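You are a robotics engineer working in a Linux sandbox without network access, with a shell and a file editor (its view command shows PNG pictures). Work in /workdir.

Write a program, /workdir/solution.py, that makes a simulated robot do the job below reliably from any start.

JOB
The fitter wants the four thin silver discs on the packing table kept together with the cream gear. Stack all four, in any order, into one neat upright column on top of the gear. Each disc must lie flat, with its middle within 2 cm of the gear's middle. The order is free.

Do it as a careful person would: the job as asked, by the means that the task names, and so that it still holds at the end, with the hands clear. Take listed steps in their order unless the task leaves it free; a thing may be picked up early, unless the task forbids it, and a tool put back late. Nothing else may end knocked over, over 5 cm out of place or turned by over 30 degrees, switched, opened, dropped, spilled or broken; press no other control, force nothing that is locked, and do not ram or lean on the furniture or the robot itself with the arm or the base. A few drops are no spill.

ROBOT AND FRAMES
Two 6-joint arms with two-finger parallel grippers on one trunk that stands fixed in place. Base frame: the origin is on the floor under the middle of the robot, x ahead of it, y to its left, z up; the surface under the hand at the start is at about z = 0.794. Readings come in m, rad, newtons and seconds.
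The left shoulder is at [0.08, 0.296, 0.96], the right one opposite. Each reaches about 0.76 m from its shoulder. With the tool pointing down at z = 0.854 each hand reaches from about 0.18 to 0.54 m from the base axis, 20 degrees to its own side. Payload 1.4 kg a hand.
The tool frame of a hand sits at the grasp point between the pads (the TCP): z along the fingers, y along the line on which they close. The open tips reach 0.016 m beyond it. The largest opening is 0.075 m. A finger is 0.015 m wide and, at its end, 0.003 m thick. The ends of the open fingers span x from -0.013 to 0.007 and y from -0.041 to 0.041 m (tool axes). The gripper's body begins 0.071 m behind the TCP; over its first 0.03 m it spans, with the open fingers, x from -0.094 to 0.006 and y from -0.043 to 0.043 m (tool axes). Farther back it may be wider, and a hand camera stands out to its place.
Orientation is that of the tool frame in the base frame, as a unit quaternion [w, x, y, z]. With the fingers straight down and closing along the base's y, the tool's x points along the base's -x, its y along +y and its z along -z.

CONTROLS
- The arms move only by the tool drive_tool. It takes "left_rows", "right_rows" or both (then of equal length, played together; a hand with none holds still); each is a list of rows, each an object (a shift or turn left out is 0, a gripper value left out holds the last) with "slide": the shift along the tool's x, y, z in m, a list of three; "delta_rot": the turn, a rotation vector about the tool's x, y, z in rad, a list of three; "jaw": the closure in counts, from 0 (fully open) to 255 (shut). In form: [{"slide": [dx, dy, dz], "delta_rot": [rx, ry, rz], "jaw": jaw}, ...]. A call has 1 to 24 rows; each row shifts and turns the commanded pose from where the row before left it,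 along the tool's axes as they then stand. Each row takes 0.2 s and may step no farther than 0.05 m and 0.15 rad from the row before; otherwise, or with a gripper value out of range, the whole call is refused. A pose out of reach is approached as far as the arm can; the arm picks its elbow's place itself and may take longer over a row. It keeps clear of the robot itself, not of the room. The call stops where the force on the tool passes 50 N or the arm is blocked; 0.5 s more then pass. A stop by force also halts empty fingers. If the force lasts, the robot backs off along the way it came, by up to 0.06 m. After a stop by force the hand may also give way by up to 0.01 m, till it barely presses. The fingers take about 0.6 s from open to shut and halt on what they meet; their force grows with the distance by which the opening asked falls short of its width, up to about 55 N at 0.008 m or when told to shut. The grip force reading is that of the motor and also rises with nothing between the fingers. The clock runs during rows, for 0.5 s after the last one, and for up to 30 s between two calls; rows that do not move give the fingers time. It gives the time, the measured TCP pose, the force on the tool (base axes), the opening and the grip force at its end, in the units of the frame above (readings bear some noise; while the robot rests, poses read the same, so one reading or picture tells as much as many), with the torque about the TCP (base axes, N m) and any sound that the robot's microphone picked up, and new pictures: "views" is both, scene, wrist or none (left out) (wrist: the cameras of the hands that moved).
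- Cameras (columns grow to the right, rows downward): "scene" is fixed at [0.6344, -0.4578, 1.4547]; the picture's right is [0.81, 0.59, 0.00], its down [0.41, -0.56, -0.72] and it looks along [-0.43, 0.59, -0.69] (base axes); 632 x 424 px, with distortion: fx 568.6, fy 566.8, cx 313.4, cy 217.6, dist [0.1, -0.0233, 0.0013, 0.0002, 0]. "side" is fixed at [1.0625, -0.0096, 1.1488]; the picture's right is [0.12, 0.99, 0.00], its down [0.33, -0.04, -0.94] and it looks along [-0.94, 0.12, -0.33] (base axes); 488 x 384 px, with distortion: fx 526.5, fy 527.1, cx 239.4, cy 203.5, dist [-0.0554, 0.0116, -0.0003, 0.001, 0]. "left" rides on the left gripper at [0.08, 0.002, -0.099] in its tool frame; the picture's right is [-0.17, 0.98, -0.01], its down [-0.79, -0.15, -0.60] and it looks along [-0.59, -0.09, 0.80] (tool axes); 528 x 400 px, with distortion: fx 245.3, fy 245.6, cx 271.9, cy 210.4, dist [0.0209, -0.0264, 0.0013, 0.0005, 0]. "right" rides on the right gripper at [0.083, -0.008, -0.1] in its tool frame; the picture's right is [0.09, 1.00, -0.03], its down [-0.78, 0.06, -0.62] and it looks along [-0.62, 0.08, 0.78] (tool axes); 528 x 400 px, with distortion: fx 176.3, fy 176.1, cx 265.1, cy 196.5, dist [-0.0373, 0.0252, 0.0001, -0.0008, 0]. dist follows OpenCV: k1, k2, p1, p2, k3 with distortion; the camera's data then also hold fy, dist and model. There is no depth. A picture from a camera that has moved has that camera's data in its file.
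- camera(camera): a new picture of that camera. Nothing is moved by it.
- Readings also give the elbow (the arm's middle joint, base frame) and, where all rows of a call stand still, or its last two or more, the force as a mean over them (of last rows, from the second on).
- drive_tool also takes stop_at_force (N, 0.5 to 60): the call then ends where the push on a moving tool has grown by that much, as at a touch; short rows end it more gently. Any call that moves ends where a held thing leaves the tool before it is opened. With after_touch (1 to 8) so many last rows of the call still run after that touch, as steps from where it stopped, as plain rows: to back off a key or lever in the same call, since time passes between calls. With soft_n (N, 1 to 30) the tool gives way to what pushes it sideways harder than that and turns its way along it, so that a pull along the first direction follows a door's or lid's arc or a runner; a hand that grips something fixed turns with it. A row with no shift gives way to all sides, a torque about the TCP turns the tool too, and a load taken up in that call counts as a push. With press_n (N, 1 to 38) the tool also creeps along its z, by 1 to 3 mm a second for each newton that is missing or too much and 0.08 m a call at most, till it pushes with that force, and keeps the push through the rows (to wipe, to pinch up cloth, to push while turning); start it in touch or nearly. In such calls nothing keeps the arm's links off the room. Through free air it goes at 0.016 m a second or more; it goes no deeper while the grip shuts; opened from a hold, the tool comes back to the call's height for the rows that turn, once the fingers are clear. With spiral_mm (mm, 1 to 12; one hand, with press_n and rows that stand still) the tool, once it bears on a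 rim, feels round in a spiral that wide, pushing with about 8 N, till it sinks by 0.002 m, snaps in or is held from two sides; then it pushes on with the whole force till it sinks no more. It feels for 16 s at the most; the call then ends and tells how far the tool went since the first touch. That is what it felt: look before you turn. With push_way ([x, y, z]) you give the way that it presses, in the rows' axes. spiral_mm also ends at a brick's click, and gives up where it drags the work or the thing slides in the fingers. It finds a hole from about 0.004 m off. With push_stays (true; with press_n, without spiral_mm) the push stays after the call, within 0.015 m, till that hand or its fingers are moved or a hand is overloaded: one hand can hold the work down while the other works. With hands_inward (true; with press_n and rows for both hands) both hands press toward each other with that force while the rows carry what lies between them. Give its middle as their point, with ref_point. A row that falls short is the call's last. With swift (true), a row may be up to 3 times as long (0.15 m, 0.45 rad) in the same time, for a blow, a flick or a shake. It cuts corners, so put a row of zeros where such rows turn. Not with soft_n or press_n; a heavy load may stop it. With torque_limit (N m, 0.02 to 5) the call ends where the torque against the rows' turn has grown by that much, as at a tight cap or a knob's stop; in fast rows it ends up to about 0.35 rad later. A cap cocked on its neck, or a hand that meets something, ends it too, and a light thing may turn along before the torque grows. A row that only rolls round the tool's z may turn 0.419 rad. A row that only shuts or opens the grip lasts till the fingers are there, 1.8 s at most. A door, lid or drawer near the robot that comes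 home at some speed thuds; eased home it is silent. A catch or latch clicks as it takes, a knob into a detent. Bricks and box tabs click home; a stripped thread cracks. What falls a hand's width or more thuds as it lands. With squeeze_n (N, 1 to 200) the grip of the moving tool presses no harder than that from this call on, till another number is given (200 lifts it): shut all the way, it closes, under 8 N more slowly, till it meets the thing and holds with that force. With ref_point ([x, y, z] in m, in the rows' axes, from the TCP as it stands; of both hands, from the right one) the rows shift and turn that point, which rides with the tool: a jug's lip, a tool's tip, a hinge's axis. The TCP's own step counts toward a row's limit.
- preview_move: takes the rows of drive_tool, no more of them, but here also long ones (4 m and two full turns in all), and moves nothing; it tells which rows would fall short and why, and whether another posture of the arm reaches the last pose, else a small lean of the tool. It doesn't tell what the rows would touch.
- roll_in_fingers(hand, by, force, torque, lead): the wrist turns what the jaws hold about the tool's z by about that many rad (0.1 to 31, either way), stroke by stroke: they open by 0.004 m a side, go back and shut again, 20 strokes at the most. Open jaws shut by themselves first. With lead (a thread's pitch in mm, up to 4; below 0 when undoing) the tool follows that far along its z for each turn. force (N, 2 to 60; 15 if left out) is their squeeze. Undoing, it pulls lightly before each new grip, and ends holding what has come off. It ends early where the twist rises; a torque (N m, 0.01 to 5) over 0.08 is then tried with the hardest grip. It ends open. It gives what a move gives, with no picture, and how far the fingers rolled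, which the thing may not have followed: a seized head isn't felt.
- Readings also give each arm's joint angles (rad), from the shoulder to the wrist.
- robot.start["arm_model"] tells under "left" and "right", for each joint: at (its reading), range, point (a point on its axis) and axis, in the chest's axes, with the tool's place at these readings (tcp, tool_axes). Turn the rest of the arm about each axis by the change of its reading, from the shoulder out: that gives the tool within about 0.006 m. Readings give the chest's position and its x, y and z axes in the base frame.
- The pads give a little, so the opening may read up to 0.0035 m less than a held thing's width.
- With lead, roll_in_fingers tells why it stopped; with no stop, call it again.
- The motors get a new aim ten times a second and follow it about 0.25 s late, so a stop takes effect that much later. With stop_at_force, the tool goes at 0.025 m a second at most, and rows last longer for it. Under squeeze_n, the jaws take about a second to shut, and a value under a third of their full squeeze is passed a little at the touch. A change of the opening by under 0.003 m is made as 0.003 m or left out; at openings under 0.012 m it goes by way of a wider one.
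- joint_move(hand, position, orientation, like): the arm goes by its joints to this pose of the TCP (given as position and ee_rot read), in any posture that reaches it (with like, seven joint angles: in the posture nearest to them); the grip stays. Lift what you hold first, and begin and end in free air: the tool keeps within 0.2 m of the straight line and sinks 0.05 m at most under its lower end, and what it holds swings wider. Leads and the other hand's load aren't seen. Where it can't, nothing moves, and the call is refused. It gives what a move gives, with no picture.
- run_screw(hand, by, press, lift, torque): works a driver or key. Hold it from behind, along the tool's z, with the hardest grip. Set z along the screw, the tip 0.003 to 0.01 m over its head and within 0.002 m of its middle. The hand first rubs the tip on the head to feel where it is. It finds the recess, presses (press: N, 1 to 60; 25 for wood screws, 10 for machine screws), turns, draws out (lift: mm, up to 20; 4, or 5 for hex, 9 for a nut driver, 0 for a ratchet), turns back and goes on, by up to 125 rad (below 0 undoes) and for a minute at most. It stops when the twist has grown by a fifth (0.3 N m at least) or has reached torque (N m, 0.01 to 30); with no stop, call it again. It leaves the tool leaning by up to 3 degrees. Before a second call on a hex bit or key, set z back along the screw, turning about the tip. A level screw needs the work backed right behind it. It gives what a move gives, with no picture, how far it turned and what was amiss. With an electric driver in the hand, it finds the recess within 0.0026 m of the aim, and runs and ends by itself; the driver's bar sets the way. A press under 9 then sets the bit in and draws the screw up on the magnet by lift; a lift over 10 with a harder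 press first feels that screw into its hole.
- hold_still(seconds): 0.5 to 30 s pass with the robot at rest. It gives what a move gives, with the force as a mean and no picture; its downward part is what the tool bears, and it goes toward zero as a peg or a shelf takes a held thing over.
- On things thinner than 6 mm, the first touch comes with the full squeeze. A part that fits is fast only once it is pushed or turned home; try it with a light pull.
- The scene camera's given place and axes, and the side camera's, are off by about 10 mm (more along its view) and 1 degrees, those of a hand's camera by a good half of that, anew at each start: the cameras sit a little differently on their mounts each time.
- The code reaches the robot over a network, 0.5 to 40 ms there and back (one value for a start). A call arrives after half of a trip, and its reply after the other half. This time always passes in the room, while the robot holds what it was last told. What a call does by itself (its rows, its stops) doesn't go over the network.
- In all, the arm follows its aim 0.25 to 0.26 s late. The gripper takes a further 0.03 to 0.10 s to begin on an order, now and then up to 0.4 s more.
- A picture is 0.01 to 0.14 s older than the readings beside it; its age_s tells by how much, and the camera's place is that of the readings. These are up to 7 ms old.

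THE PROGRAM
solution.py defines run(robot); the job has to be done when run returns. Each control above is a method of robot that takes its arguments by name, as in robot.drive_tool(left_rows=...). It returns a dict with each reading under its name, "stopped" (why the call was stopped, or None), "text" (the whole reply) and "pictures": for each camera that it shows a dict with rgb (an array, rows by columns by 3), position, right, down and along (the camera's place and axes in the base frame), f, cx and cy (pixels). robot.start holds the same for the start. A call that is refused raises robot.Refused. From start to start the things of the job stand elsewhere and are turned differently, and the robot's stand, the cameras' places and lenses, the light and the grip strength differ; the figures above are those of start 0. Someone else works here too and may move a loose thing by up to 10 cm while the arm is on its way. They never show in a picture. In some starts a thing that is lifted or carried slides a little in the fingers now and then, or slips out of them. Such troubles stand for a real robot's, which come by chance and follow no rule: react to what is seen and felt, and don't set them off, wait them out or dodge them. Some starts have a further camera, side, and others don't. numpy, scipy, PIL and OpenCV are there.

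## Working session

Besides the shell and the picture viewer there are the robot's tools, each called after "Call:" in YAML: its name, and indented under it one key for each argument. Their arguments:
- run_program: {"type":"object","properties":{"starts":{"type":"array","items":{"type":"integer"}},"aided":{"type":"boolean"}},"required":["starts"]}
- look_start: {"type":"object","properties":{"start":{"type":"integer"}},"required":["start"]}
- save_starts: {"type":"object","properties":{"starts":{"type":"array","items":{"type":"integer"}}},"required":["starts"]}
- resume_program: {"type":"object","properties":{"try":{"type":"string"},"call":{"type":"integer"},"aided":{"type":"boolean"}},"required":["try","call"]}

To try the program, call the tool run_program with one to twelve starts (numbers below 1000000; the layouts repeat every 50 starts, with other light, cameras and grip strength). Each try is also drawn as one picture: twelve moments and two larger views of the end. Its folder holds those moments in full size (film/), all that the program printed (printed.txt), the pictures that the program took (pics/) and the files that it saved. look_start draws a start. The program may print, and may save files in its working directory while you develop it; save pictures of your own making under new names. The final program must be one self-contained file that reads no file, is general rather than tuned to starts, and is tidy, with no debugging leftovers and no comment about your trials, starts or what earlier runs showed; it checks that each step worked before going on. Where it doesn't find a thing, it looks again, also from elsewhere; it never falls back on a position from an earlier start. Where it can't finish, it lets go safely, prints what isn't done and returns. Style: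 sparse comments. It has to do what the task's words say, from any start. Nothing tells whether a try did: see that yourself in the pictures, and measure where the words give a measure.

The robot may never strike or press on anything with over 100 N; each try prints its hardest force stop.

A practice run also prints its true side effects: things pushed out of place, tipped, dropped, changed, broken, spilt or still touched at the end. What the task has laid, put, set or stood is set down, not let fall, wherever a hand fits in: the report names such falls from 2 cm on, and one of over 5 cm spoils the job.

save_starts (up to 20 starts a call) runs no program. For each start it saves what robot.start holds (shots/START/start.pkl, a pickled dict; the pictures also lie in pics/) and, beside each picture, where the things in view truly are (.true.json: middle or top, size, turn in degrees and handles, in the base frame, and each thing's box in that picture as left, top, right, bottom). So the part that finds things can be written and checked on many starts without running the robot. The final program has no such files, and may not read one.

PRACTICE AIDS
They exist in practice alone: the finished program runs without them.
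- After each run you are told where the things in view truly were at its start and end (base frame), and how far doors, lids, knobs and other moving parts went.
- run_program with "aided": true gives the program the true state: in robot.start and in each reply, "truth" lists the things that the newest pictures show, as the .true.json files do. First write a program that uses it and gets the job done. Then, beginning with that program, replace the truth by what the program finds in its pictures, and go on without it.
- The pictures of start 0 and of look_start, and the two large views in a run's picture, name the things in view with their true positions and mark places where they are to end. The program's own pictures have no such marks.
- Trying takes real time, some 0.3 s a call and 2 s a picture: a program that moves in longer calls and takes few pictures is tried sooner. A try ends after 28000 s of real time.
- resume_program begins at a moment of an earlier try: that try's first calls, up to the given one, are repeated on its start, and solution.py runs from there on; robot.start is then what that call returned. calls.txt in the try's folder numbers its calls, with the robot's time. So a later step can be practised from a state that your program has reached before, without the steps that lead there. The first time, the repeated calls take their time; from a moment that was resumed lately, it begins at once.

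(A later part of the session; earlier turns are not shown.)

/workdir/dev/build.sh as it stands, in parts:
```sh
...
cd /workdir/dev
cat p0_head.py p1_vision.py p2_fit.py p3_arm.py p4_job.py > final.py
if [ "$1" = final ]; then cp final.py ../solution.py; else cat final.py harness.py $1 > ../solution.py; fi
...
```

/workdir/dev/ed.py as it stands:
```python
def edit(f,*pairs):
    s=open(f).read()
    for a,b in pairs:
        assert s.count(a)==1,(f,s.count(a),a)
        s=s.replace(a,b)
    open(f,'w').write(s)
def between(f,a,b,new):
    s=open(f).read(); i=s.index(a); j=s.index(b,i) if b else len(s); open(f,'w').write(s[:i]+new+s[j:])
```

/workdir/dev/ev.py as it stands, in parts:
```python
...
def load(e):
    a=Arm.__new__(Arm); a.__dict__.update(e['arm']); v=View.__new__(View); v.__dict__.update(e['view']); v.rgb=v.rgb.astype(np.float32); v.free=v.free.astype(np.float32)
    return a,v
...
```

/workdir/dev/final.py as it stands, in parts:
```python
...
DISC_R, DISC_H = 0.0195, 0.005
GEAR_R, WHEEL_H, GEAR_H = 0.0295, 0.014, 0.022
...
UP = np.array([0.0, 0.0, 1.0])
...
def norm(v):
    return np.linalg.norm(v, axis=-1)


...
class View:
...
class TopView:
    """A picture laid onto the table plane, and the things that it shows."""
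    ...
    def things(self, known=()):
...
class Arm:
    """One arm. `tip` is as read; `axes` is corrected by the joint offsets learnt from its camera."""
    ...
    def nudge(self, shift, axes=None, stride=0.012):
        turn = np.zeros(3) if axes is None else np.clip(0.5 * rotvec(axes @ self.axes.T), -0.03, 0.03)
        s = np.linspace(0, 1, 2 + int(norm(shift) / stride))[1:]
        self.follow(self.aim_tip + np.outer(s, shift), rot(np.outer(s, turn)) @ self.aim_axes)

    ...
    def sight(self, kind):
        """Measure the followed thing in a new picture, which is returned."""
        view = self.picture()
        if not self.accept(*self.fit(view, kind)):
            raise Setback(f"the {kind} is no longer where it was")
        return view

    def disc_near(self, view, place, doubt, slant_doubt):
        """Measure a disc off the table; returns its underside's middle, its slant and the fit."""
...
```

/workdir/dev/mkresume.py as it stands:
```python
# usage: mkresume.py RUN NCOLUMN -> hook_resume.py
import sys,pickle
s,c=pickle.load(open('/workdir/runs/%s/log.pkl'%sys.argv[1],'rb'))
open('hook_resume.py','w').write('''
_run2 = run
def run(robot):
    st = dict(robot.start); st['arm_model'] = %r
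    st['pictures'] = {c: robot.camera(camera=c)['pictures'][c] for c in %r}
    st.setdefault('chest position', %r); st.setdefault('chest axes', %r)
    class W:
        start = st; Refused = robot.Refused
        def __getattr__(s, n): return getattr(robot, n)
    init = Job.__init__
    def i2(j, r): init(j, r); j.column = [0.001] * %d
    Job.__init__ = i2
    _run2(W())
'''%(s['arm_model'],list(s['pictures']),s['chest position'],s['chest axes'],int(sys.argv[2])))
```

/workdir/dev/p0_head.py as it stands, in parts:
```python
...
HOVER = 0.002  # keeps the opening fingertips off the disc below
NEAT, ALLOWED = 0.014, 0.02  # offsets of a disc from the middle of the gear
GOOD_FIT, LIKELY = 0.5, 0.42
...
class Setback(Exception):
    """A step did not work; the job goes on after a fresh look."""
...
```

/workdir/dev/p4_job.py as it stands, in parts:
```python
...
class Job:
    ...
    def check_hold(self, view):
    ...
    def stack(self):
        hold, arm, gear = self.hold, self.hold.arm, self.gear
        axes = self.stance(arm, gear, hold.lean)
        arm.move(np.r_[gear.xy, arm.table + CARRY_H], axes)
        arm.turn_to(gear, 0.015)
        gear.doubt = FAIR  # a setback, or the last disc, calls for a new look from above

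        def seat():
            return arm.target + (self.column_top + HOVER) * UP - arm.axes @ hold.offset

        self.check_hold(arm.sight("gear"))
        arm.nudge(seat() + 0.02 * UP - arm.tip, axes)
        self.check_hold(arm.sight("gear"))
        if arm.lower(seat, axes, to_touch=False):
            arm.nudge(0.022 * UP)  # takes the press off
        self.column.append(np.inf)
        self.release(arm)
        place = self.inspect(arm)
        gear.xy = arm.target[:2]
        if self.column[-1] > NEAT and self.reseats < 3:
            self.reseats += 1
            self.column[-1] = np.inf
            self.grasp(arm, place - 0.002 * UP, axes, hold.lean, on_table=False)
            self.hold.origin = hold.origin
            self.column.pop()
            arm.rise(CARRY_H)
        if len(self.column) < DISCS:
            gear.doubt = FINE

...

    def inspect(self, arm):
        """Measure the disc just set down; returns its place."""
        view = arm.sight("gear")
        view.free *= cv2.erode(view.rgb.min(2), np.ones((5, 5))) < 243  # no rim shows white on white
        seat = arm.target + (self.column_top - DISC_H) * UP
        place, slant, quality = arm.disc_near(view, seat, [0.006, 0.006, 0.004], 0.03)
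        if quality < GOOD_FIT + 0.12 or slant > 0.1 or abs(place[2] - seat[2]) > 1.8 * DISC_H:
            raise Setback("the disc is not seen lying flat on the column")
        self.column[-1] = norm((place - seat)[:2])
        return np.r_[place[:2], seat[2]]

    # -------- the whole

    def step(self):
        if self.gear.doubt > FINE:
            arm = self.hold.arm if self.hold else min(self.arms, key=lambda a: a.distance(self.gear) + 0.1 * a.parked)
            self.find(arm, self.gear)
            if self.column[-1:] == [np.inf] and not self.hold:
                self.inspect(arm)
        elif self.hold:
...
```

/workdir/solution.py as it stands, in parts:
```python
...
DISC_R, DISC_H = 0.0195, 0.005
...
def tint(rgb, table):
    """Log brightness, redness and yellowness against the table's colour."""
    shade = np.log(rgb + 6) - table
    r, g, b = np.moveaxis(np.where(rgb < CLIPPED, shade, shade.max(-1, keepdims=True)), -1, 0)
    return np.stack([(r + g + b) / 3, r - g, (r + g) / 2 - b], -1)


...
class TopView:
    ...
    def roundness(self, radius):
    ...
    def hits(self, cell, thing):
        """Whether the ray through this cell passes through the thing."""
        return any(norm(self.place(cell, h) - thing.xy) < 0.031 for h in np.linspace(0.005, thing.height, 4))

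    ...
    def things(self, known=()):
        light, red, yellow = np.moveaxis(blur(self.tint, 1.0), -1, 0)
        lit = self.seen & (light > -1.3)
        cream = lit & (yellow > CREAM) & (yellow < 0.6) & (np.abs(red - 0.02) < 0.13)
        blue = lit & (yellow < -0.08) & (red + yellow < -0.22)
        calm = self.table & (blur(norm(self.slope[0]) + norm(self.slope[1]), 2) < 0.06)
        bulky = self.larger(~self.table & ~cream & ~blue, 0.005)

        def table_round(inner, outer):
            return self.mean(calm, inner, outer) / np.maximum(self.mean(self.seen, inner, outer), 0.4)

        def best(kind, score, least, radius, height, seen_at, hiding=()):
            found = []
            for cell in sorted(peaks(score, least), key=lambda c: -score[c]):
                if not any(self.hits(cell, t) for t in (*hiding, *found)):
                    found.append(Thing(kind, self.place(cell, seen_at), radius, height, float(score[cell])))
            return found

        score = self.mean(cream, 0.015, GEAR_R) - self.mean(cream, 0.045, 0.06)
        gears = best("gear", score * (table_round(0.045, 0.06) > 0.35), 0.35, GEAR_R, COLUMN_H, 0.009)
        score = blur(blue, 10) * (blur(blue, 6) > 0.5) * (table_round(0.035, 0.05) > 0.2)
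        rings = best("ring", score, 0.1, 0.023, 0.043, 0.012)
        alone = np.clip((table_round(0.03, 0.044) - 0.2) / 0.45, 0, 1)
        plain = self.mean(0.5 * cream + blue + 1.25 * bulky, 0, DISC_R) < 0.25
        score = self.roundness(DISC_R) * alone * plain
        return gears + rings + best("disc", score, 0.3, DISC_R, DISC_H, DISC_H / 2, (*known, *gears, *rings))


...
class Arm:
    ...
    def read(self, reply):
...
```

View /workdir/dev/two.png

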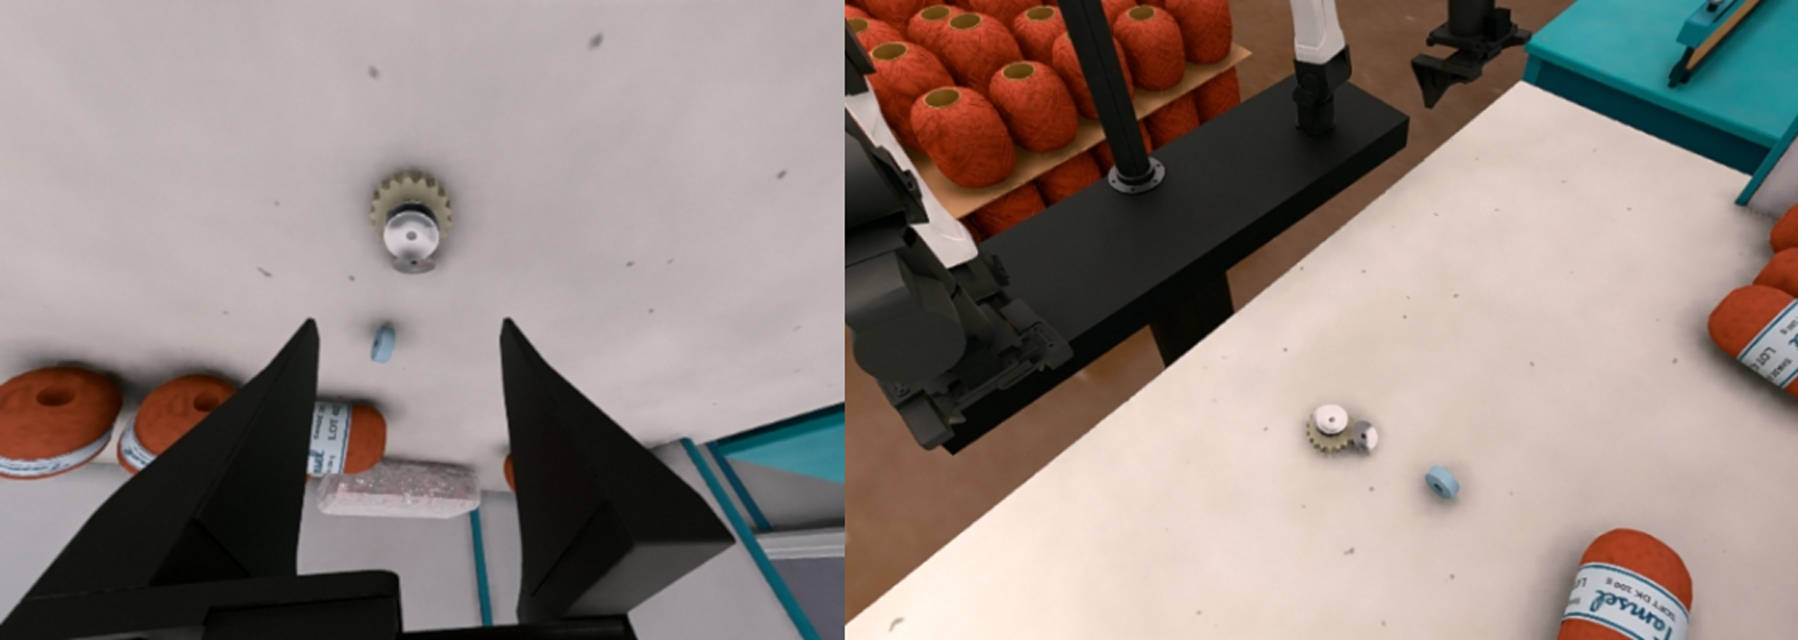

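```bash
cd /workdir/dev && cat > t7.py <<'EOF'
import pickle,sys,numpy as np
from final import *
s,c=pickle.load(open('/workdir/runs/031_start112/log.pkl','rb'))
for i,(n,k,r) in enumerate(c):
    if i>=177 and isinstance(r,dict):
        for cam,p in (r.get('pictures') or {}).items():
            top=TopView(View(p),(0.5,-0.07),(0.25,0.25),0.794)
            print(i+1,cam,[(t.kind,t.xy.round(3).tolist(),round(t.score,2)) for t in top.things()])
EOF
python t7.py; tail -12 ../runs/031_start112/calls.txt | cut -c1-120; grep -h -B4 "SETBACK stopped.*left the tool" ../runs/008_start{1,15}/dev.txt | cut -c1-150
```

```text
178 right [('gear', [0.457, -0.092], 0.7), ('ring', [0.637, -0.037], 0.65), ('disc', [0.598, -0.05], 0.48)]
181 right [('gear', [0.459, -0.091], 0.61), ('ring', [0.627, -0.04], 0.57)]
183 scene [('gear', [0.469, -0.068], 0.64), ('ring', [0.615, -0.019], 0.58), ('disc', [0.501, -0.033], 0.43)]
172 178.4 s drive_tool
173 179.3 s drive_tool
174 180.6 s drive_tool
175 181.9 s drive_tool
176 182.6 s drive_tool
177 183.9 s drive_tool
178 184.7 s drive_tool
179 186.8 s drive_tool
180 188.1 s drive_tool
181 188.8 s drive_tool
182 191.9 s drive_tool
183 191.9 s camera
[ 28   31.5]    lowered {'feel': True} level-goal -0.7 tip-goal [ 0.6  0.6 -0.5] level-table -0.7 roterr [-0.1 -0.2  0. ]
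[ 38   38.9]    lowered {'feel': False} level-goal -0.6 tip-goal [ 0.4 -0.2 -0.6] level-table -0.1 roterr [-0.1  0.  -0.1]
[ 40   41.6]    grip 0 -> 0.0391 tip-tgt [-2.9  1.3 -0.6]
[ 41   44.5]    NOTE stopped in row 7 (left hand): the held thing left the tool; the commanded pose is now the measured one {'stopped in row 7 (left h
[ 41   44.5]    SETBACK stopped in row 7 (left hand): the held thing left the tool; the commanded pose is now the measured one
--
[319  314.5]  put_aside  right 
[319  314.5]    plan [1.9832 left disc(0.495,0.124 s1.00 d0.03) 4]
[320  314.5]    stance head44 lean40
[321  316.6]    NOTE stopped in row 1 (right hand): the held thing left the tool; the commanded pose is now the measured one {'stopped in row 1 (right
[321  316.6]    SETBACK stopped in row 1 (right hand): the held thing left the tool; the commanded pose is now the measured one
--
[ 87   85.4]    lowered {'feel': True} level-goal -2.2 tip-goal [-1.2  0.5 -1.6] level-table -2.2 roterr [0.1 0.3 0. ]
[ 93   90.0]    lowered {'feel': False} level-goal -0.3 tip-goal [ 1.9 -0.5 -0.3] level-table -1.1 roterr [-0.3 -0.4  0.1]
[ 95   92.7]    grip 0 -> 0.0382 tip-tgt [-1.9 -0.2 -1.9]
[ 96   95.6]    NOTE stopped in row 7 (left hand): the held thing left the tool; the commanded pose is now the measured one {'stopped in row 7 (left h
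[ 96   95.6]    SETBACK stopped in row 7 (left hand): the held thing left the tool; the commanded pose is now the measured one
--
[378  373.3]    grip 0.056 -> 0.0563 tip-tgt [ 0.3  1.4 26. ]
[392  383.6]    lowered {'feel': True} level-goal -0.8 tip-goal [ 0.9 -0.2 -0.9] level-table -0.8 roterr [ 0.2 -0.4  0. ]
[399  389.2]    lowered {'feel': False} level-goal 0.3 tip-goal [-0.8  0.2  0.3] level-table 0.7 roterr [ 0.1  0.1 -0. ]
[400  391.8]      NOTE stopped in row 3 (left hand): the held thing left the tool; the commanded pose is now the measured one {'stopped in row 3 (left
[400  391.8]    SETBACK stopped in row 3 (left hand): the held thing left the tool; the commanded pose is now the measured one
```

```bash
cd /workdir/dev && cat > t8.py <<'EOF'
# before/after measurement of the column's top disc in logged runs
import sys,pickle,types,numpy as np,io,contextlib
run_dir='/workdir/runs/'+sys.argv[1]
m=types.ModuleType('sol');sys.modules['sol']=m;G=m.__dict__;exec(open(run_dir+'/solution.py').read(),G)
start,calls=pickle.load(open(run_dir+'/log.pkl','rb'))
class Fake:
    class Refused(Exception):pass
    def __init__(s): s.start=start;s.i=0
    def __getattr__(s,n):
        def call(**kw):
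            name,k,rep=calls[s.i];s.i+=1
            if isinstance(rep,str): raise s.Refused(rep)
            return rep
        return call
import copy
out=[]
def snap(tag,j,arm,view):
    a=copy.copy(arm); d={k:copy.deepcopy(v) for k,v in a.__dict__.items() if k not in('robot','chain')}
    v=dict(view.__dict__); v['rgb']=v['rgb'].astype(np.uint8); v['free']=v['free'].astype(np.uint8)
    out.append(dict(tag=tag,n=len(j.column),arm=d,view=v,truth=G['_S']['truth'],call=len(G['_S']['calls'])))
J,A=G['Job'],G['Arm']
ch=J.check_hold
def ch2(j,view): snap('pre',j,j.hold.arm,view); return ch(j,view)
J.check_hold=ch2
si=A.sight
def si2(a,kind):
    v=si(a,kind); j=G['_S']['job']
    if kind=='gear' and not j.hold: snap('post',j,a,v)
    return v
A.sight=si2
G['_S']['out']='/dev/null'
with contextlib.redirect_stdout(io.StringIO()): G['run'](Fake())
pickle.dump(out,open('/workdir/dev/col/%s.pkl'%sys.argv[1],'wb'))
EOF
mkdir -p col; nproc; ls ../runs | grep -E '^(024|027|028|030|031)_' | OMP_NUM_THREADS=1 OPENBLAS_NUM_THREADS=1 timeout 570 xargs -P 2 -n 1 python t8.py; ls col | wc -l
```

```text
2
38
```

```bash
cd /workdir/dev && cat > t9.py <<'EOF'
import pickle,glob,sys,numpy as np
from final import *
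def mk(d):
    a=Arm.__new__(Arm);a.__dict__=d['arm'];v=View.__new__(View);v.__dict__=dict(d['view']);v.rgb=v.rgb.astype(np.float32);v.free=v.free.astype(np.float32);return a,v
def top(d,n):
    a,v=mk(d); v.free*=cv2.erode(v.rgb.min(2),np.ones((5,5)))<243
    seat=a.target+(GEAR_H+(n-1)*DISC_H)*UP
    p,s,q=a.disc_near(v,seat,[.006,.006,.004],.03)
    return p-a.target,q,p
for f in sorted(glob.glob('col/*.pkl'))[int(sys.argv[1])::2]:
    L=pickle.load(open(f,'rb'));o=[]
    for i,d in enumerate(L):
        if d['tag']=='post' and i>=2 and L[i-1]['tag']==L[i-2]['tag']=='pre' and d['n']>1:
            b,qb,pb=top(L[i-2],d['n']-1);a,qa,pa=top(d,d['n'])
            o.append('q%.2f/%.2f dz%4.1f abs%4.1f xy%4.1f'%(qb,qa,1e3*(a-b)[2],1e3*(pa-pb)[2],1e3*norm((a-b)[:2])))
    print(f[4:-4],' | '.join(o),flush=True)
EOF
export OMP_NUM_THREADS=1 OPENBLAS_NUM_THREADS=1; (python t9.py 0 & python t9.py 1; wait) | sort
```

```text
024_start20 q0.94/0.84 dz 4.2 abs 4.6 xy 7.3 | q0.80/0.89 dz 5.2 abs 6.2 xy12.0 | q0.90/0.76 dz 6.9 abs 7.8 xy 9.0
024_start21 q0.89/0.92 dz 3.4 abs 6.1 xy 3.0 | q0.84/0.93 dz 3.7 abs 5.6 xy 1.8 | q0.73/0.94 dz 5.6 abs 6.7 xy 2.0
024_start23 q0.92/0.93 dz 4.1 abs 6.1 xy 0.9 | q0.82/0.88 dz 5.0 abs 6.6 xy 1.0 | q0.92/0.92 dz 3.9 abs 5.2 xy 1.1
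024_start24 q0.94/0.96 dz 4.4 abs 5.2 xy 0.5 | q0.94/0.89 dz 3.0 abs 3.9 xy 2.2 | q0.91/0.90 dz 5.0 abs 4.6 xy 4.8
024_start25 q0.88/0.94 dz 4.6 abs 6.3 xy 1.9 | q0.89/0.93 dz 4.0 abs 6.1 xy 2.4 | q0.91/0.88 dz 4.4 abs 5.1 xy 2.2
024_start26 q0.90/0.94 dz 5.1 abs 5.5 xy 4.0 | q0.96/0.96 dz 4.7 abs 5.8 xy 5.4 | q0.89/0.88 dz 4.5 abs 6.2 xy 2.1
024_start27 q0.95/0.94 dz 4.7 abs 5.6 xy 2.4 | q0.85/0.87 dz 4.9 abs 5.6 xy 1.2 | q0.74/0.80 dz 5.9 abs 7.2 xy 1.0
024_start28 q0.96/0.95 dz 4.6 abs 5.8 xy 3.7 | q0.92/0.92 dz 3.5 abs 4.7 xy 4.1 | q0.90/0.91 dz 5.0 abs 4.4 xy 8.3
024_start29 q0.94/0.94 dz 4.4 abs 7.4 xy 3.2 | q0.79/0.93 dz 5.1 abs 6.5 xy 1.0 | q0.78/0.86 dz 5.0 abs 6.1 xy 1.3
024_start30 q0.89/0.92 dz 3.3 abs 5.1 xy 0.5 | q0.87/0.75 dz 6.0 abs 4.3 xy 3.3 | q0.87/0.83 dz 4.1 abs 6.1 xy 6.2
024_start32 q0.93/0.95 dz 3.7 abs 5.3 xy 0.4 | q0.94/0.90 dz 4.6 abs 5.6 xy 1.2 | q0.93/0.90 dz 4.7 abs 5.6 xy 1.4
024_start33 q0.95/0.94 dz 4.8 abs 6.0 xy 0.9 | q0.81/0.83 dz 4.3 abs 8.3 xy 0.8 | q0.75/0.82 dz 5.2 abs 7.9 xy 2.4
027_start34 q0.86/0.92 dz 3.9 abs 5.6 xy 2.2 | q0.81/0.96 dz 5.2 abs 6.8 xy 1.9 | q0.69/0.89 dz 5.1 abs 5.8 xy 4.4
027_start37 q0.92/0.93 dz 4.3 abs 5.2 xy 0.4 | q0.83/0.78 dz 3.3 abs 6.2 xy 6.1 | q0.82/0.82 dz 4.5 abs 6.1 xy 0.7
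027_start38 q0.93/0.96 dz 4.7 abs 6.9 xy 3.2 | q0.88/0.82 dz 3.9 abs 4.7 xy 2.3 | q0.76/0.88 dz 3.0 abs 4.7 xy 5.0
027_start39 q0.89/0.94 dz 5.6 abs 7.3 xy 2.4 | q0.92/0.87 dz 5.0 abs 5.5 xy 1.9 | q0.90/0.93 dz 5.3 abs 5.2 xy 3.1
027_start53 q0.79/0.86 dz 6.7 abs 7.8 xy 1.9 | q0.89/0.89 dz 4.4 abs 5.6 xy 2.8 | q0.92/0.91 dz 5.1 abs 5.5 xy 3.2
027_start54 q0.92/0.91 dz 4.9 abs 6.0 xy 1.4 | q0.96/0.96 dz 3.9 abs 5.7 xy 0.7 | q0.89/0.82 dz 2.3 abs 3.4 xy 2.2
027_start55 q0.95/0.95 dz 4.1 abs 5.9 xy 2.1 | q0.93/0.95 dz 4.4 abs 5.6 xy 1.0 | q0.87/0.83 dz 4.1 abs 4.1 xy 3.2
027_start57 q0.92/0.93 dz 4.5 abs 5.5 xy 1.0 | q0.83/0.85 dz 4.1 abs 5.6 xy 7.6 | q0.90/0.79 dz 3.5 abs 5.2 xy 0.1
027_start81 q0.85/0.84 dz 4.6 abs 5.5 xy 3.7 | q0.85/0.90 dz 4.3 abs 5.9 xy 2.5 | q0.85/0.78 dz 4.1 abs 5.3 xy 1.7
027_start82 q0.89/0.95 dz 4.7 abs 6.0 xy 1.0 | q0.87/0.94 dz 4.8 abs 5.6 xy 1.5 | q0.90/0.89 dz 4.5 abs 5.2 xy 4.8
027_start85 q0.89/0.91 dz 6.6 abs 7.0 xy 5.6 | q0.94/0.93 dz 5.4 abs 6.1 xy 0.8 | q0.87/0.87 dz 5.2 abs 6.1 xy 2.4
027_start89 q0.94/0.95 dz 4.2 abs 6.4 xy 3.2 | q0.80/0.93 dz 5.5 abs 6.5 xy 0.6 | q0.93/0.89 dz 4.0 abs 4.4 xy 3.0
028_start0 q0.90/0.92 dz 3.6 abs 4.8 xy 8.0 | q0.84/0.89 dz 5.6 abs 6.3 xy 9.0
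028_start3 
028_start5 
028_start7 q0.91/0.92 dz 5.7 abs 6.9 xy14.9 | q0.88/0.93 dz 5.2 abs 5.7 xy 8.3 | q0.86/0.83 dz 5.0 abs 6.2 xy 4.6
030_start103 q0.86/0.85 dz 4.7 abs 5.8 xy 9.9 | q0.85/0.91 dz 5.1 abs 5.5 xy11.4 | q0.89/0.88 dz 4.5 abs 6.7 xy 4.0
030_start105 q0.88/0.88 dz 4.7 abs 5.5 xy13.4 | q0.85/0.92 dz 5.2 abs 4.7 xy10.8
030_start50 q0.95/0.93 dz 4.2 abs 4.8 xy13.6 | q0.95/0.95 dz 3.6 abs 4.9 xy 3.1 | q0.95/0.95 dz 4.9 abs 5.5 xy 2.5 | q0.97/0.92 dz 3.9 abs 4.6 xy 1.6
030_start59 q0.90/0.85 dz 6.1 abs 5.6 xy12.9 | q0.38/0.88 dz 1.9 abs 3.0 xy 5.8 | q0.93/0.95 dz 4.3 abs 5.3 xy 4.9 | q0.89/0.88 dz 4.3 abs 3.5 xy 2.7 | q0.91/0.88 dz 4.2 abs 5.0 xy 3.5
031_start105 q0.88/0.88 dz 4.9 abs 5.7 xy14.6 | q0.85/0.87 dz 6.1 abs 6.6 xy 3.2 | q0.93/0.91 dz 4.4 abs 4.9 xy 1.4 | q0.80/0.95 dz 4.9 abs 6.4 xy 0.9
031_start110 q0.90/0.89 dz 5.4 abs 6.3 xy15.0 | q0.86/0.83 dz 3.6 abs 3.9 xy15.6 | q0.92/0.87 dz 4.6 abs 7.4 xy 3.6
031_start112 q0.93/0.96 dz 1.3 abs 1.9 xy 1.2 | q0.93/0.93 dz 5.6 abs 5.7 xy 3.6 | q0.85/0.91 dz 5.7 abs 6.6 xy 3.8
031_start114 q0.85/0.78 dz-1.5 abs-1.8 xy 1.0 | q0.77/0.83 dz 5.3 abs 5.5 xy 4.7 | q0.84/0.86 dz 3.9 abs 5.2 xy 3.8 | q0.77/0.81 dz 5.3 abs 6.1 xy 4.2
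031_start59 q0.83/0.72 dz-0.2 abs-0.7 xy 0.5 | q0.86/0.62 dz 6.9 abs 7.5 xy15.6 | q0.81/0.87 dz 3.1 abs 3.5 xy 3.5
031_start63 q0.93/0.91 dz 4.4 abs 5.9 xy14.8 | q0.46/0.95 dz 4.4 abs 5.6 xy 6.4 | q0.93/0.94 dz 4.7 abs 5.7 xy 4.0 | q0.88/0.86 dz 5.9 abs 7.1 xy 7.2
```

```bash
cd /workdir/dev && python - <<'EOF'
from ed import edit, between
edit('p4_job.py',
("""        self.check_hold(arm.sight("gear"))
        arm.nudge(seat()""","""        view = arm.sight("gear")
        self.check_hold(view)
        below = self.top_disc(arm, view) if self.column else None
        arm.nudge(seat()"""),
("place = self.inspect(arm)\n","place = self.inspect(arm, below)\n"))
between('p4_job.py','    def inspect(self, arm):','    # -------- the whole','''    def top_disc(self, arm, view):
        """How far the column's top disc lies from its seat; None if no flat disc is seen there."""
        view.free *= cv2.erode(view.rgb.min(2), np.ones((5, 5))) < 243  # no rim shows white on white
        seat = arm.target + (self.column_top - DISC_H) * UP
        place, slant, quality = arm.disc_near(view, seat, [0.006, 0.006, 0.004], 0.03)
        if quality < GOOD_FIT + 0.12 or slant > 0.1 or abs(place[2] - seat[2]) > 1.8 * DISC_H:
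            return None
        return place - seat

    def inspect(self, arm, below=None):
        """Measure the disc just set down, also against the one below it; returns its place."""
        offset = self.top_disc(arm, arm.sight("gear"))
        if offset is None:
            raise Setback("the disc is not seen lying flat on the column")
        if below is not None and offset[2] < below[2] - 0.65 * DISC_H:
            self.column.pop()
            raise Setback("the column has not grown")
        self.column[-1] = norm(offset[:2])
        return arm.target + np.r_[offset[:2], self.column_top - DISC_H]

''')
EOF
python mkresume.py 031_start112 3 && ./build.sh hook_resume.py
```

```text
1159 final.py
```

Call:
resume_program:
  try: "031_start112"
  call: 182
  aided: true

```text
start 112: the program ran to its end; ended at 318 s after 116 calls; force stops 0; side effects: none; picture: runs/032_start112/film.png
truly, at the start (base frame, m): tension disc middle [0.302, 0.142, 0.794], turned -33.0 degrees; nylon change gear middle [0.476, -0.079, 0.803], turned -150.0 degrees; tension disc middle [0.389, -0.098, 0.794], turned 33.0 degrees; tension disc middle [0.504, 0.024, 0.794], turned 175.0 degrees; tension disc middle [0.579, -0.144, 0.794], turned 135.0 degrees; wax ring middle [0.625, -0.038, 0.812], turned 93.0 degrees
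truly, at the end (base frame, m): tension disc middle [0.471, -0.08, 0.821], turned -62.0 degrees; nylon change gear middle [0.474, -0.079, 0.803], turned -150.0 degrees; tension disc middle [0.473, -0.08, 0.817], turned 30.0 degrees; tension disc middle [0.475, -0.079, 0.831], turned 169.0 degrees; tension disc middle [0.474, -0.079, 0.826], turned 147.0 degrees
Looking again: the disc is not where it was thought to be.
Done: 4 discs lie on the gear, at most 1 mm off its middle.
```

```bash
cd /workdir && cut -c1-230 runs/032_start112/dev.txt | head -70
```

```text
[  0    0.0]  map [gear(0.470,-0.069 s0.64 d0.06) ring(0.809,0.008 s0.83 d0.06) ring(0.868,0.036 s0.79 d0.06) ring(0.615,-0.018 s0.58 d0.06) disc(0.502,-0.032 s0.44 d0.06)]
[  0    0.0]  find  right gear(0.470,-0.069 s0.64 d0.06) 
[  3  197.4]    map [gear(0.462,-0.086 s0.61 d0.03) ring(0.614,-0.042 s0.51 d0.03) ring(0.809,0.008 s0.83 d0.06) ring(0.868,0.036 s0.79 d0.06)]
[  3  197.4]    sight right gear True q0.96 tgt [ 0.466  -0.0836  0.7983] sd [10.7  7.3  9.7] h 139.6 tgt-true [-9.  -4.6  6.3] rot [ 0.4 -0.7 -0. ] sc [0.    0.022] lens 2 
[  3  197.4]  search  
[  5  200.4]    map [gear(0.466,-0.084 s1.00 d0.01) ring(0.809,0.008 s0.83 d0.06) ring(0.868,0.036 s0.79 d0.06) ring(0.618,-0.039 s0.51 d0.03) disc(0.502,-0.032 s0.44 d0.06)]
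[  5  200.4]  find  right disc(0.502,-0.032 s0.44 d0.06) 
[  7  205.2]    map [gear(0.466,-0.084 s1.00 d0.01) ring(0.614,-0.040 s0.47 d0.03) ring(0.809,0.008 s0.83 d0.06) ring(0.868,0.036 s0.79 d0.06)]
[  9  207.8]    map [gear(0.466,-0.084 s1.00 d0.01) ring(0.615,-0.043 s0.60 d0.03) ring(0.809,0.008 s0.83 d0.06) ring(0.868,0.036 s0.79 d0.06)]
[ 11  211.3]    map [gear(0.466,-0.084 s1.00 d0.01) ring(0.613,-0.042 s0.40 d0.03) ring(0.809,0.008 s0.83 d0.06) ring(0.868,0.036 s0.79 d0.06)]
[ 11  211.3]    SETBACK the disc is not where it was thought to be
[ 11  211.3]  recover  
[ 12  212.2]  search  
[ 14  215.3]    map [gear(0.466,-0.084 s1.00 d0.01) ring(0.809,0.008 s0.84 d0.06) ring(0.868,0.036 s0.79 d0.06) ring(0.613,-0.042 s0.40 d0.03) disc(0.502,-0.032 s0.43 d0.06)]
[ 14  215.3]  find  right disc(0.502,-0.032 s0.43 d0.06) 
[ 16  220.1]    map [gear(0.466,-0.084 s1.00 d0.01) ring(0.615,-0.040 s0.48 d0.03) ring(0.809,0.008 s0.84 d0.06) ring(0.868,0.036 s0.79 d0.06)]
[ 18  222.7]    map [gear(0.466,-0.084 s1.00 d0.01) ring(0.616,-0.043 s0.60 d0.03) ring(0.809,0.008 s0.84 d0.06) ring(0.868,0.036 s0.79 d0.06)]
[ 20  226.2]    map [gear(0.466,-0.084 s1.00 d0.01) ring(0.613,-0.042 s0.40 d0.03) disc(0.501,-0.049 s0.32 d0.03) ring(0.809,0.008 s0.84 d0.06) ring(0.868,0.036 s0.79 d0.06)]
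[ 20  226.2]    sight right disc True q0.77 tgt [ 0.5084 -0.0585  0.7956] sd [12.2 10.5  6.6] h 189.5 tgt-true [-4.6 -1.5  9.6] rot [ 1.3 -2.5 -0. ] sc [-0.     0.026] lens 7 SLANT 28 true 29
[ 20  226.2]  pick  right disc(0.508,-0.059 s0.32 d0.01) 2 
[ 21  226.2]    stance head28 lean20
[ 23  229.3]    sight right disc True q0.73 tgt [ 0.5126 -0.0637  0.793 ] sd [4.5 2.7 3.1] h 95.2 tgt-true [-0.4 -6.7  7. ] rot [-0.6 -3.1 -0.8] sc [0.004 0.032] lens 7 SLANT 28 true 29
[ 25  231.5]    sight right disc True q0.77 tgt [ 0.5129 -0.0626  0.7925] sd [2.8 1.6 2.1] h 56.3 tgt-true [-0.1 -5.6  6.5] rot [-0.4 -3.3 -0.8] sc [0.006 0.033] lens 7 SLANT 28 true 29
[ 27  233.5]    sight right disc True q0.62 tgt [ 0.5126 -0.0615  0.7914] sd [1.9 1.2 1.6] h 35.5 tgt-true [-0.4 -4.5  5.4] rot [ 0.1 -3.  -1.4] sc [0.009 0.035] lens 7 SLANT 28 true 29
[ 27  233.5]    grasp  right [ 0.5126 -0.0615  0.7914] head28 lean20 2 {'on_table': True}
[ 28  235.3]      grip 0.056 -> 0.0564 tip-tgt [ 4.1  0.4 32.5]
[ 41  244.9]      lowered {'to_touch': True} True tip-goal [ 0.8 -0.  -2.1] h -2.1 elbow 1.12 
[ 43  247.7]      grip 0 -> 0.0391 tip-tgt [-1.4 -0.9 -2. ]
[ 45  251.0]  put_aside  
[ 45  251.0]    set_down  [ 0.5087 -0.174 ] 
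[ 46  251.0]      stance head16 lean20
[ 62  265.2]      lowered {'to_touch': True} True tip-goal [ 1.9 -0.2 -1.2] h -1.2 elbow 1.45 
[ 63  266.5]      grip 0.056 -> 0.0559 tip-tgt [  -5.9 -108.2   -1. ]
[ 66  271.3]      grip 0.075 -> 0.075 tip-tgt [ -11.  -115.4   76.4]
[ 66  271.3]  find  right disc(0.509,-0.174 s1.00 d0.03) 
[ 69  275.2]    map [gear(0.466,-0.084 s1.00 d0.01) ring(0.631,-0.046 s0.41 d0.03) disc(0.517,-0.172 s0.58 d0.03) ring(0.809,0.008 s0.84 d0.06) ring(0.868,0.036 s0.79 d0.06)]
[ 69  275.2]    sight right disc True q0.82 tgt [ 0.5182 -0.1733  0.7908] sd [4.5 2.2 3.3] h 145.0 tgt-true [ 4.2 -4.3 -1.2] rot [-0.3 -4.5 -1.1] sc [0.013 0.035] lens 7 
[ 69  275.2]  pick  right disc(0.518,-0.173 s0.58 d0.01) 2 
[ 70  275.2]    stance head15 lean20
[ 72  277.6]    sight right disc True q0.88 tgt [ 0.5152 -0.1736  0.7895] sd [2.2 1.5 2.1] h 99.5 tgt-true [ 1.2 -4.6 -2.5] rot [-0.5 -4.2 -0.7] sc [0.014 0.036] lens 7 
[ 74  279.7]    sight right disc True q0.88 tgt [ 0.5129 -0.1732  0.7899] sd [1.1 0.7 1.4] h 52.4 tgt-true [-1.1 -4.2 -2.1] rot [-0.3 -3.3 -1. ] sc [0.012 0.037] lens 7 
[ 76  281.5]    sight right disc True q0.71 tgt [ 0.5128 -0.1723  0.7895] sd [1.  0.4 1.2] h 30.9 tgt-true [-1.2 -3.3 -2.5] rot [-0.  -2.9 -1.4] sc [0.012 0.037] lens 7 
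[ 76  281.5]    grasp  right [ 0.5128 -0.1723  0.7895] head15 lean20 2 {'on_table': True}
[ 77  283.4]      grip 0.056 -> 0.056 tip-tgt [-0.2 -1.6 28.6]
[ 88  291.4]      lowered {'to_touch': True} True tip-goal [ 1.   0.1 -0.8] h -0.8 elbow 1.43 
[ 90  294.2]      grip 0 -> 0.0393 tip-tgt [-1.3 -0.4 -0.9]
[ 92  297.3]  stack  
[ 93  297.3]    stance head28 lean20
[ 95  299.6]    sight right gear True q0.93 tgt [ 0.4738 -0.0823  0.7896] sd [1.6 1.  1.8] h 61.5 tgt-true [-0.2 -3.3 -2.4] rot [ 0.6 -2.8 -1.4] sc [0.013 0.059] lens 7 
[ 95  299.6]    disc_near q0.80 shift [-1.2 -0.2 -0.8] slant 0.9 true tilt 1
[ 95  299.6]    disc_near q0.63 shift [ 0.3  0.  -0.6] slant 0.4 true tilt 0
[ 97  301.5]    sight right gear True q0.93 tgt [ 0.4737 -0.0827  0.79  ] sd [1.5 1.  1.7] h 65.4 tgt-true [-0.3 -3.7 -2. ] rot [ 0.7 -2.9 -1.4] sc [0.013 0.055] lens 7 
[ 97  301.5]    disc_near q0.85 shift [ 0.8  0.2 -0. ] slant 0.6 true tilt 0
[102  305.6]    lowered {'to_touch': False} False tip-goal [ 0.5 -0.1  0. ] h 39.9 elbow 1.36 ('TRUEHOVER', [0.0, 0.0, 2.7], 1)
[103  306.9]    grip 0.056 -> 0.0555 tip-tgt [-1.3 -1.  40.1]
[106  310.7]    grip 0.075 -> 0.075 tip-tgt [-4.5 -3.7 77.5]
[106  310.7]    inspect  right [ 0.0003  0.     -0.0006] 
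[107  311.4]      sight right gear True q0.94 tgt [ 0.4739 -0.0833  0.791 ] sd [1.6 1.1 1.9] h 76.8 tgt-true [-0.1 -4.3 -1. ] rot [ 0.6 -3.  -1.4] sc [0.012 0.055] lens 7 
[107  311.4]      disc_near q0.83 shift [ 1.2  0.1 -1.8] slant 0.6 true tilt 0
[107  311.4]    COLUMN [([-1.0, -1.0, 3.0], 0), ([-3.0, -1.0, 7.0], 0), ([0.0, 0.0, 12.0], 0), ([1.0, 0.0, 17.0], 0)] gear [0.474, -0.079, 0.803] -> [1.  1.  1.  1.2]
[107  311.4]  find  right gear(0.474,-0.083 s1.00 d0.03) 
[110  315.4]    map [gear(0.469,-0.086 s0.62 d0.03) ring(0.638,-0.040 s0.57 d0.03) ring(0.809,0.008 s0.84 d0.06) ring(0.868,0.036 s0.79 d0.06)]
[110  315.4]    sight right gear True q0.92 tgt [ 0.4741 -0.0841  0.7929] sd [2.9 2.  2.2] h 140.4 tgt-true [ 0.1 -5.1  0.9] rot [ 0.6 -3.1 -1.3] sc [0.012 0.043] lens 7 
[110  315.4]  search  
[112  318.4]    map [gear(0.474,-0.084 s1.00 d0.01) ring(0.809,0.008 s0.83 d0.06) ring(0.868,0.036 s0.79 d0.06) ring(0.643,-0.038 s0.57 d0.03)]
[112  318.4]  withdraw  
[112  318.4]    recover  
[112  318.4]  cpu 9.464936164
```

```bash
cd /workdir/dev && cat > t10.py <<'EOF'
import sys,pickle,types,numpy as np,io,contextlib,cv2
run_dir='/workdir/runs/032_start112'
src=open(run_dir+'/solution.py').read().split('\n_run2 = run')[0].replace("        return gears + rings + best(","        self.dbg=(self.roundness(DISC_R),alone,plain,known,gears)\n        return gears + rings + best(")
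m=types.ModuleType('sol');sys.modules['sol']=m;G=m.__dict__;exec(src,G)
start,calls=pickle.load(open(run_dir+'/log.pkl','rb'))
class Fake:
    class Refused(Exception):pass
    def __init__(s): s.start=start;s.i=0
    def __getattr__(s,n):
        def call(**kw):
            if s.i>20: raise KeyError
            name,k,rep=calls[s.i];s.i+=1
            return rep
        return call
T=G['TopView'];th=T.things;tiles=[]
def th2(t,known=()):
    r=th(t,known); ro,al,pl,kn,ge=t.dbg
    near=np.linalg.norm(t.xy-[0.505,-0.055],axis=-1)<0.03
    c=np.unravel_index((ro*near*al*pl).argmax(),ro.shape)
    print(len(G['_S']['calls']),t.xy[c],'round %.2f alone %.2f plain %d'%(ro[c],al[c],pl[c]),[t.hits(c,g) for g in (*kn,*ge)],file=sys.stderr)
    im=np.clip(170*np.exp(t.tint[...,0]),0,255).astype(np.uint8)[c[0]-50:c[0]+40,c[1]-50:c[1]+40]
    im=cv2.cvtColor(cv2.resize(im,None,fx=4,fy=4,interpolation=cv2.INTER_CUBIC),cv2.COLOR_GRAY2BGR);cv2.circle(im,(202,202),52,(0,0,255),1);tiles.append(im)
    return r
T.things=th2
G['_S']['out']='/dev/null'
with contextlib.redirect_stdout(io.StringIO()): G['run'](Fake())
cv2.imwrite('two.png',np.vstack([np.hstack(tiles[:5]),np.hstack(tiles[5:10])]))
EOF
python t10.py
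```

```text
0 [ 0.501 -0.031] round 0.44 alone 1.00 plain 1 [False]
3 [ 0.4987 -0.0713] round 0.40 alone 1.00 plain 1 [True]
5 [ 0.501 -0.031] round 0.44 alone 1.00 plain 1 [False]
7 [ 0.4963 -0.078 ] round 0.50 alone 0.72 plain 1 [True]
9 [ 0.5038 -0.0615] round 0.37 alone 1.00 plain 1 [True]
11 [ 0.5023 -0.0495] round 0.30 alone 1.00 plain 1 [False]
14 [ 0.501 -0.031] round 0.43 alone 1.00 plain 1 [False]
16 [ 0.5083 -0.0705] round 0.36 alone 1.00 plain 1 [True]
18 [ 0.5038 -0.063 ] round 0.38 alone 1.00 plain 1 [True]
20 [ 0.5023 -0.0495] round 0.32 alone 1.00 plain 1 [False]
```

View /workdir/dev/two.png

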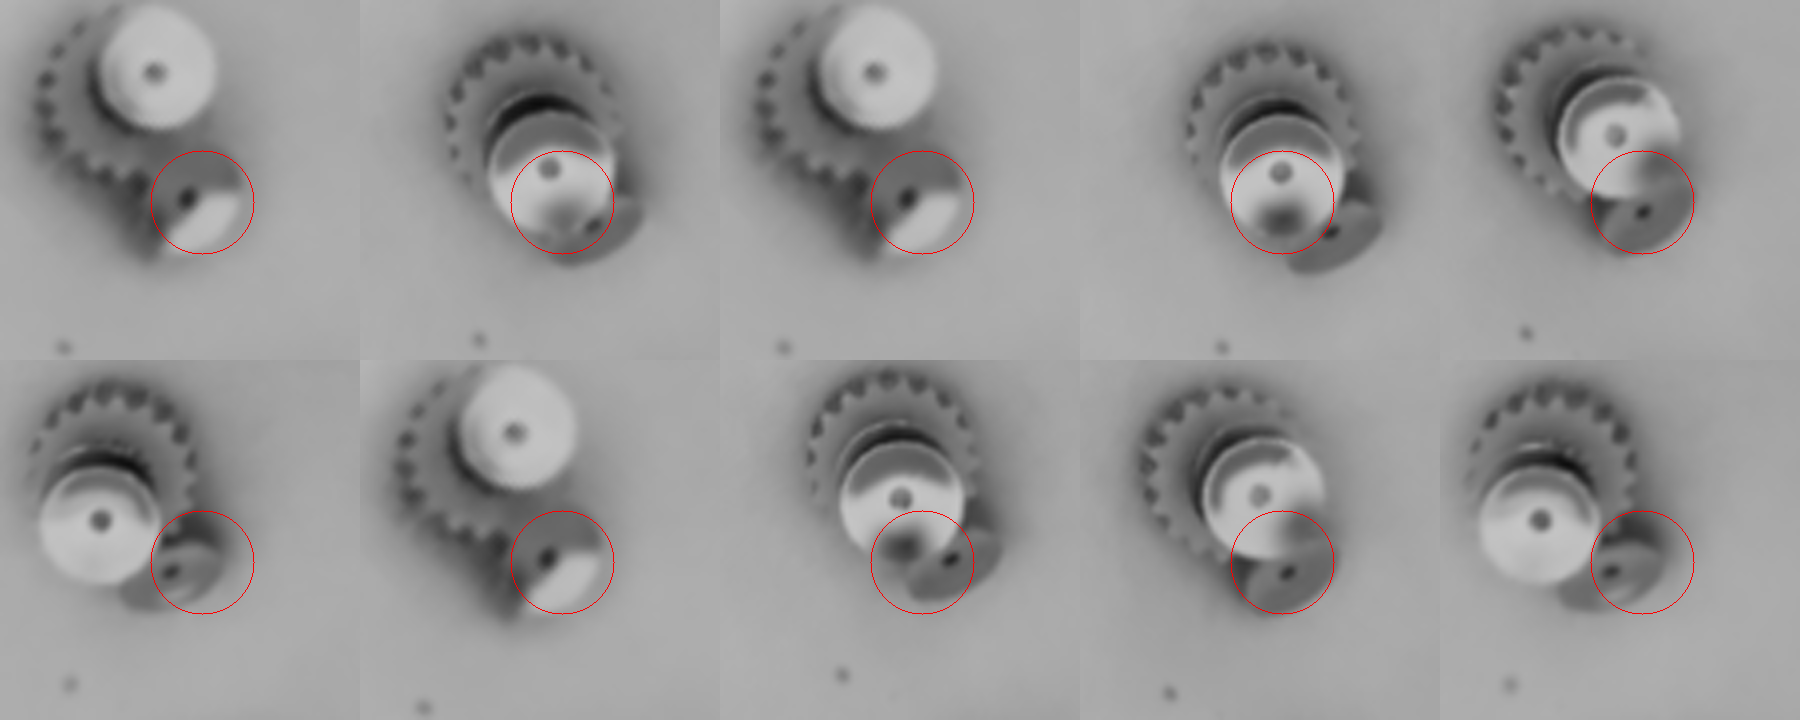

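```bash
cd /workdir/dev && python - <<'EOF'
from ed import edit
edit('p0_head.py',("NEAT, ALLOWED = 0.014, 0.02","RISKY, ALLOWED = 0.017, 0.02"))
edit('p4_job.py',("self.column[-1] > NEAT","self.column[-1] > RISKY"))
EOF
./build.sh && python - <<'EOF'
import ast,re,collections
s=open('/workdir/dev/final.py').read()
c=collections.Counter(re.findall(r'[A-Za-z_]\w*',s))
t=ast.parse(s)
names={n.name for n in ast.walk(t) if isinstance(n,(ast.FunctionDef,ast.ClassDef))}|{n.id for n in ast.walk(t) if isinstance(n,ast.Name) and isinstance(n.ctx,ast.Store)}|{n.attr for n in ast.walk(t) if isinstance(n,ast.Attribute) and isinstance(n.ctx,ast.Store)}|{a.arg for a in ast.walk(t) if isinstance(a,ast.arg)}
print('used once:',[n for n in names if c[n]<2])
for f in ast.walk(t):
    if isinstance(f,ast.FunctionDef):
        loads={n.id for n in ast.walk(f) if isinstance(n,ast.Name) and isinstance(n.ctx,ast.Load)}
        st={n.id for n in ast.walk(f) if isinstance(n,ast.Name) and isinstance(n.ctx,ast.Store)}|{a.arg for a in f.args.args}
        u=st-loads-{'_','self'}
        if u: print(f.name,u)
print('longest line',max(map(len,s.split('\n'))))
print(re.findall(r'.*(?:truth|open\(|pickle|imwrite).*',s))
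EOF
```

```text
1159 final.py
used once: ['run']
longest line 126
['                if self.is_open(xy, 0.1) and (self.gear is None or norm(xy - self.gear.xy) < 0.45):', '    def is_open(self, xy, within=0.01):', '            is_open = self.is_open(disc.xy + pull[:2])', '                 if self.is_open(xy) and all(norm(xy - t.xy) > t.radius + 0.05 for t in self.things)]']
```

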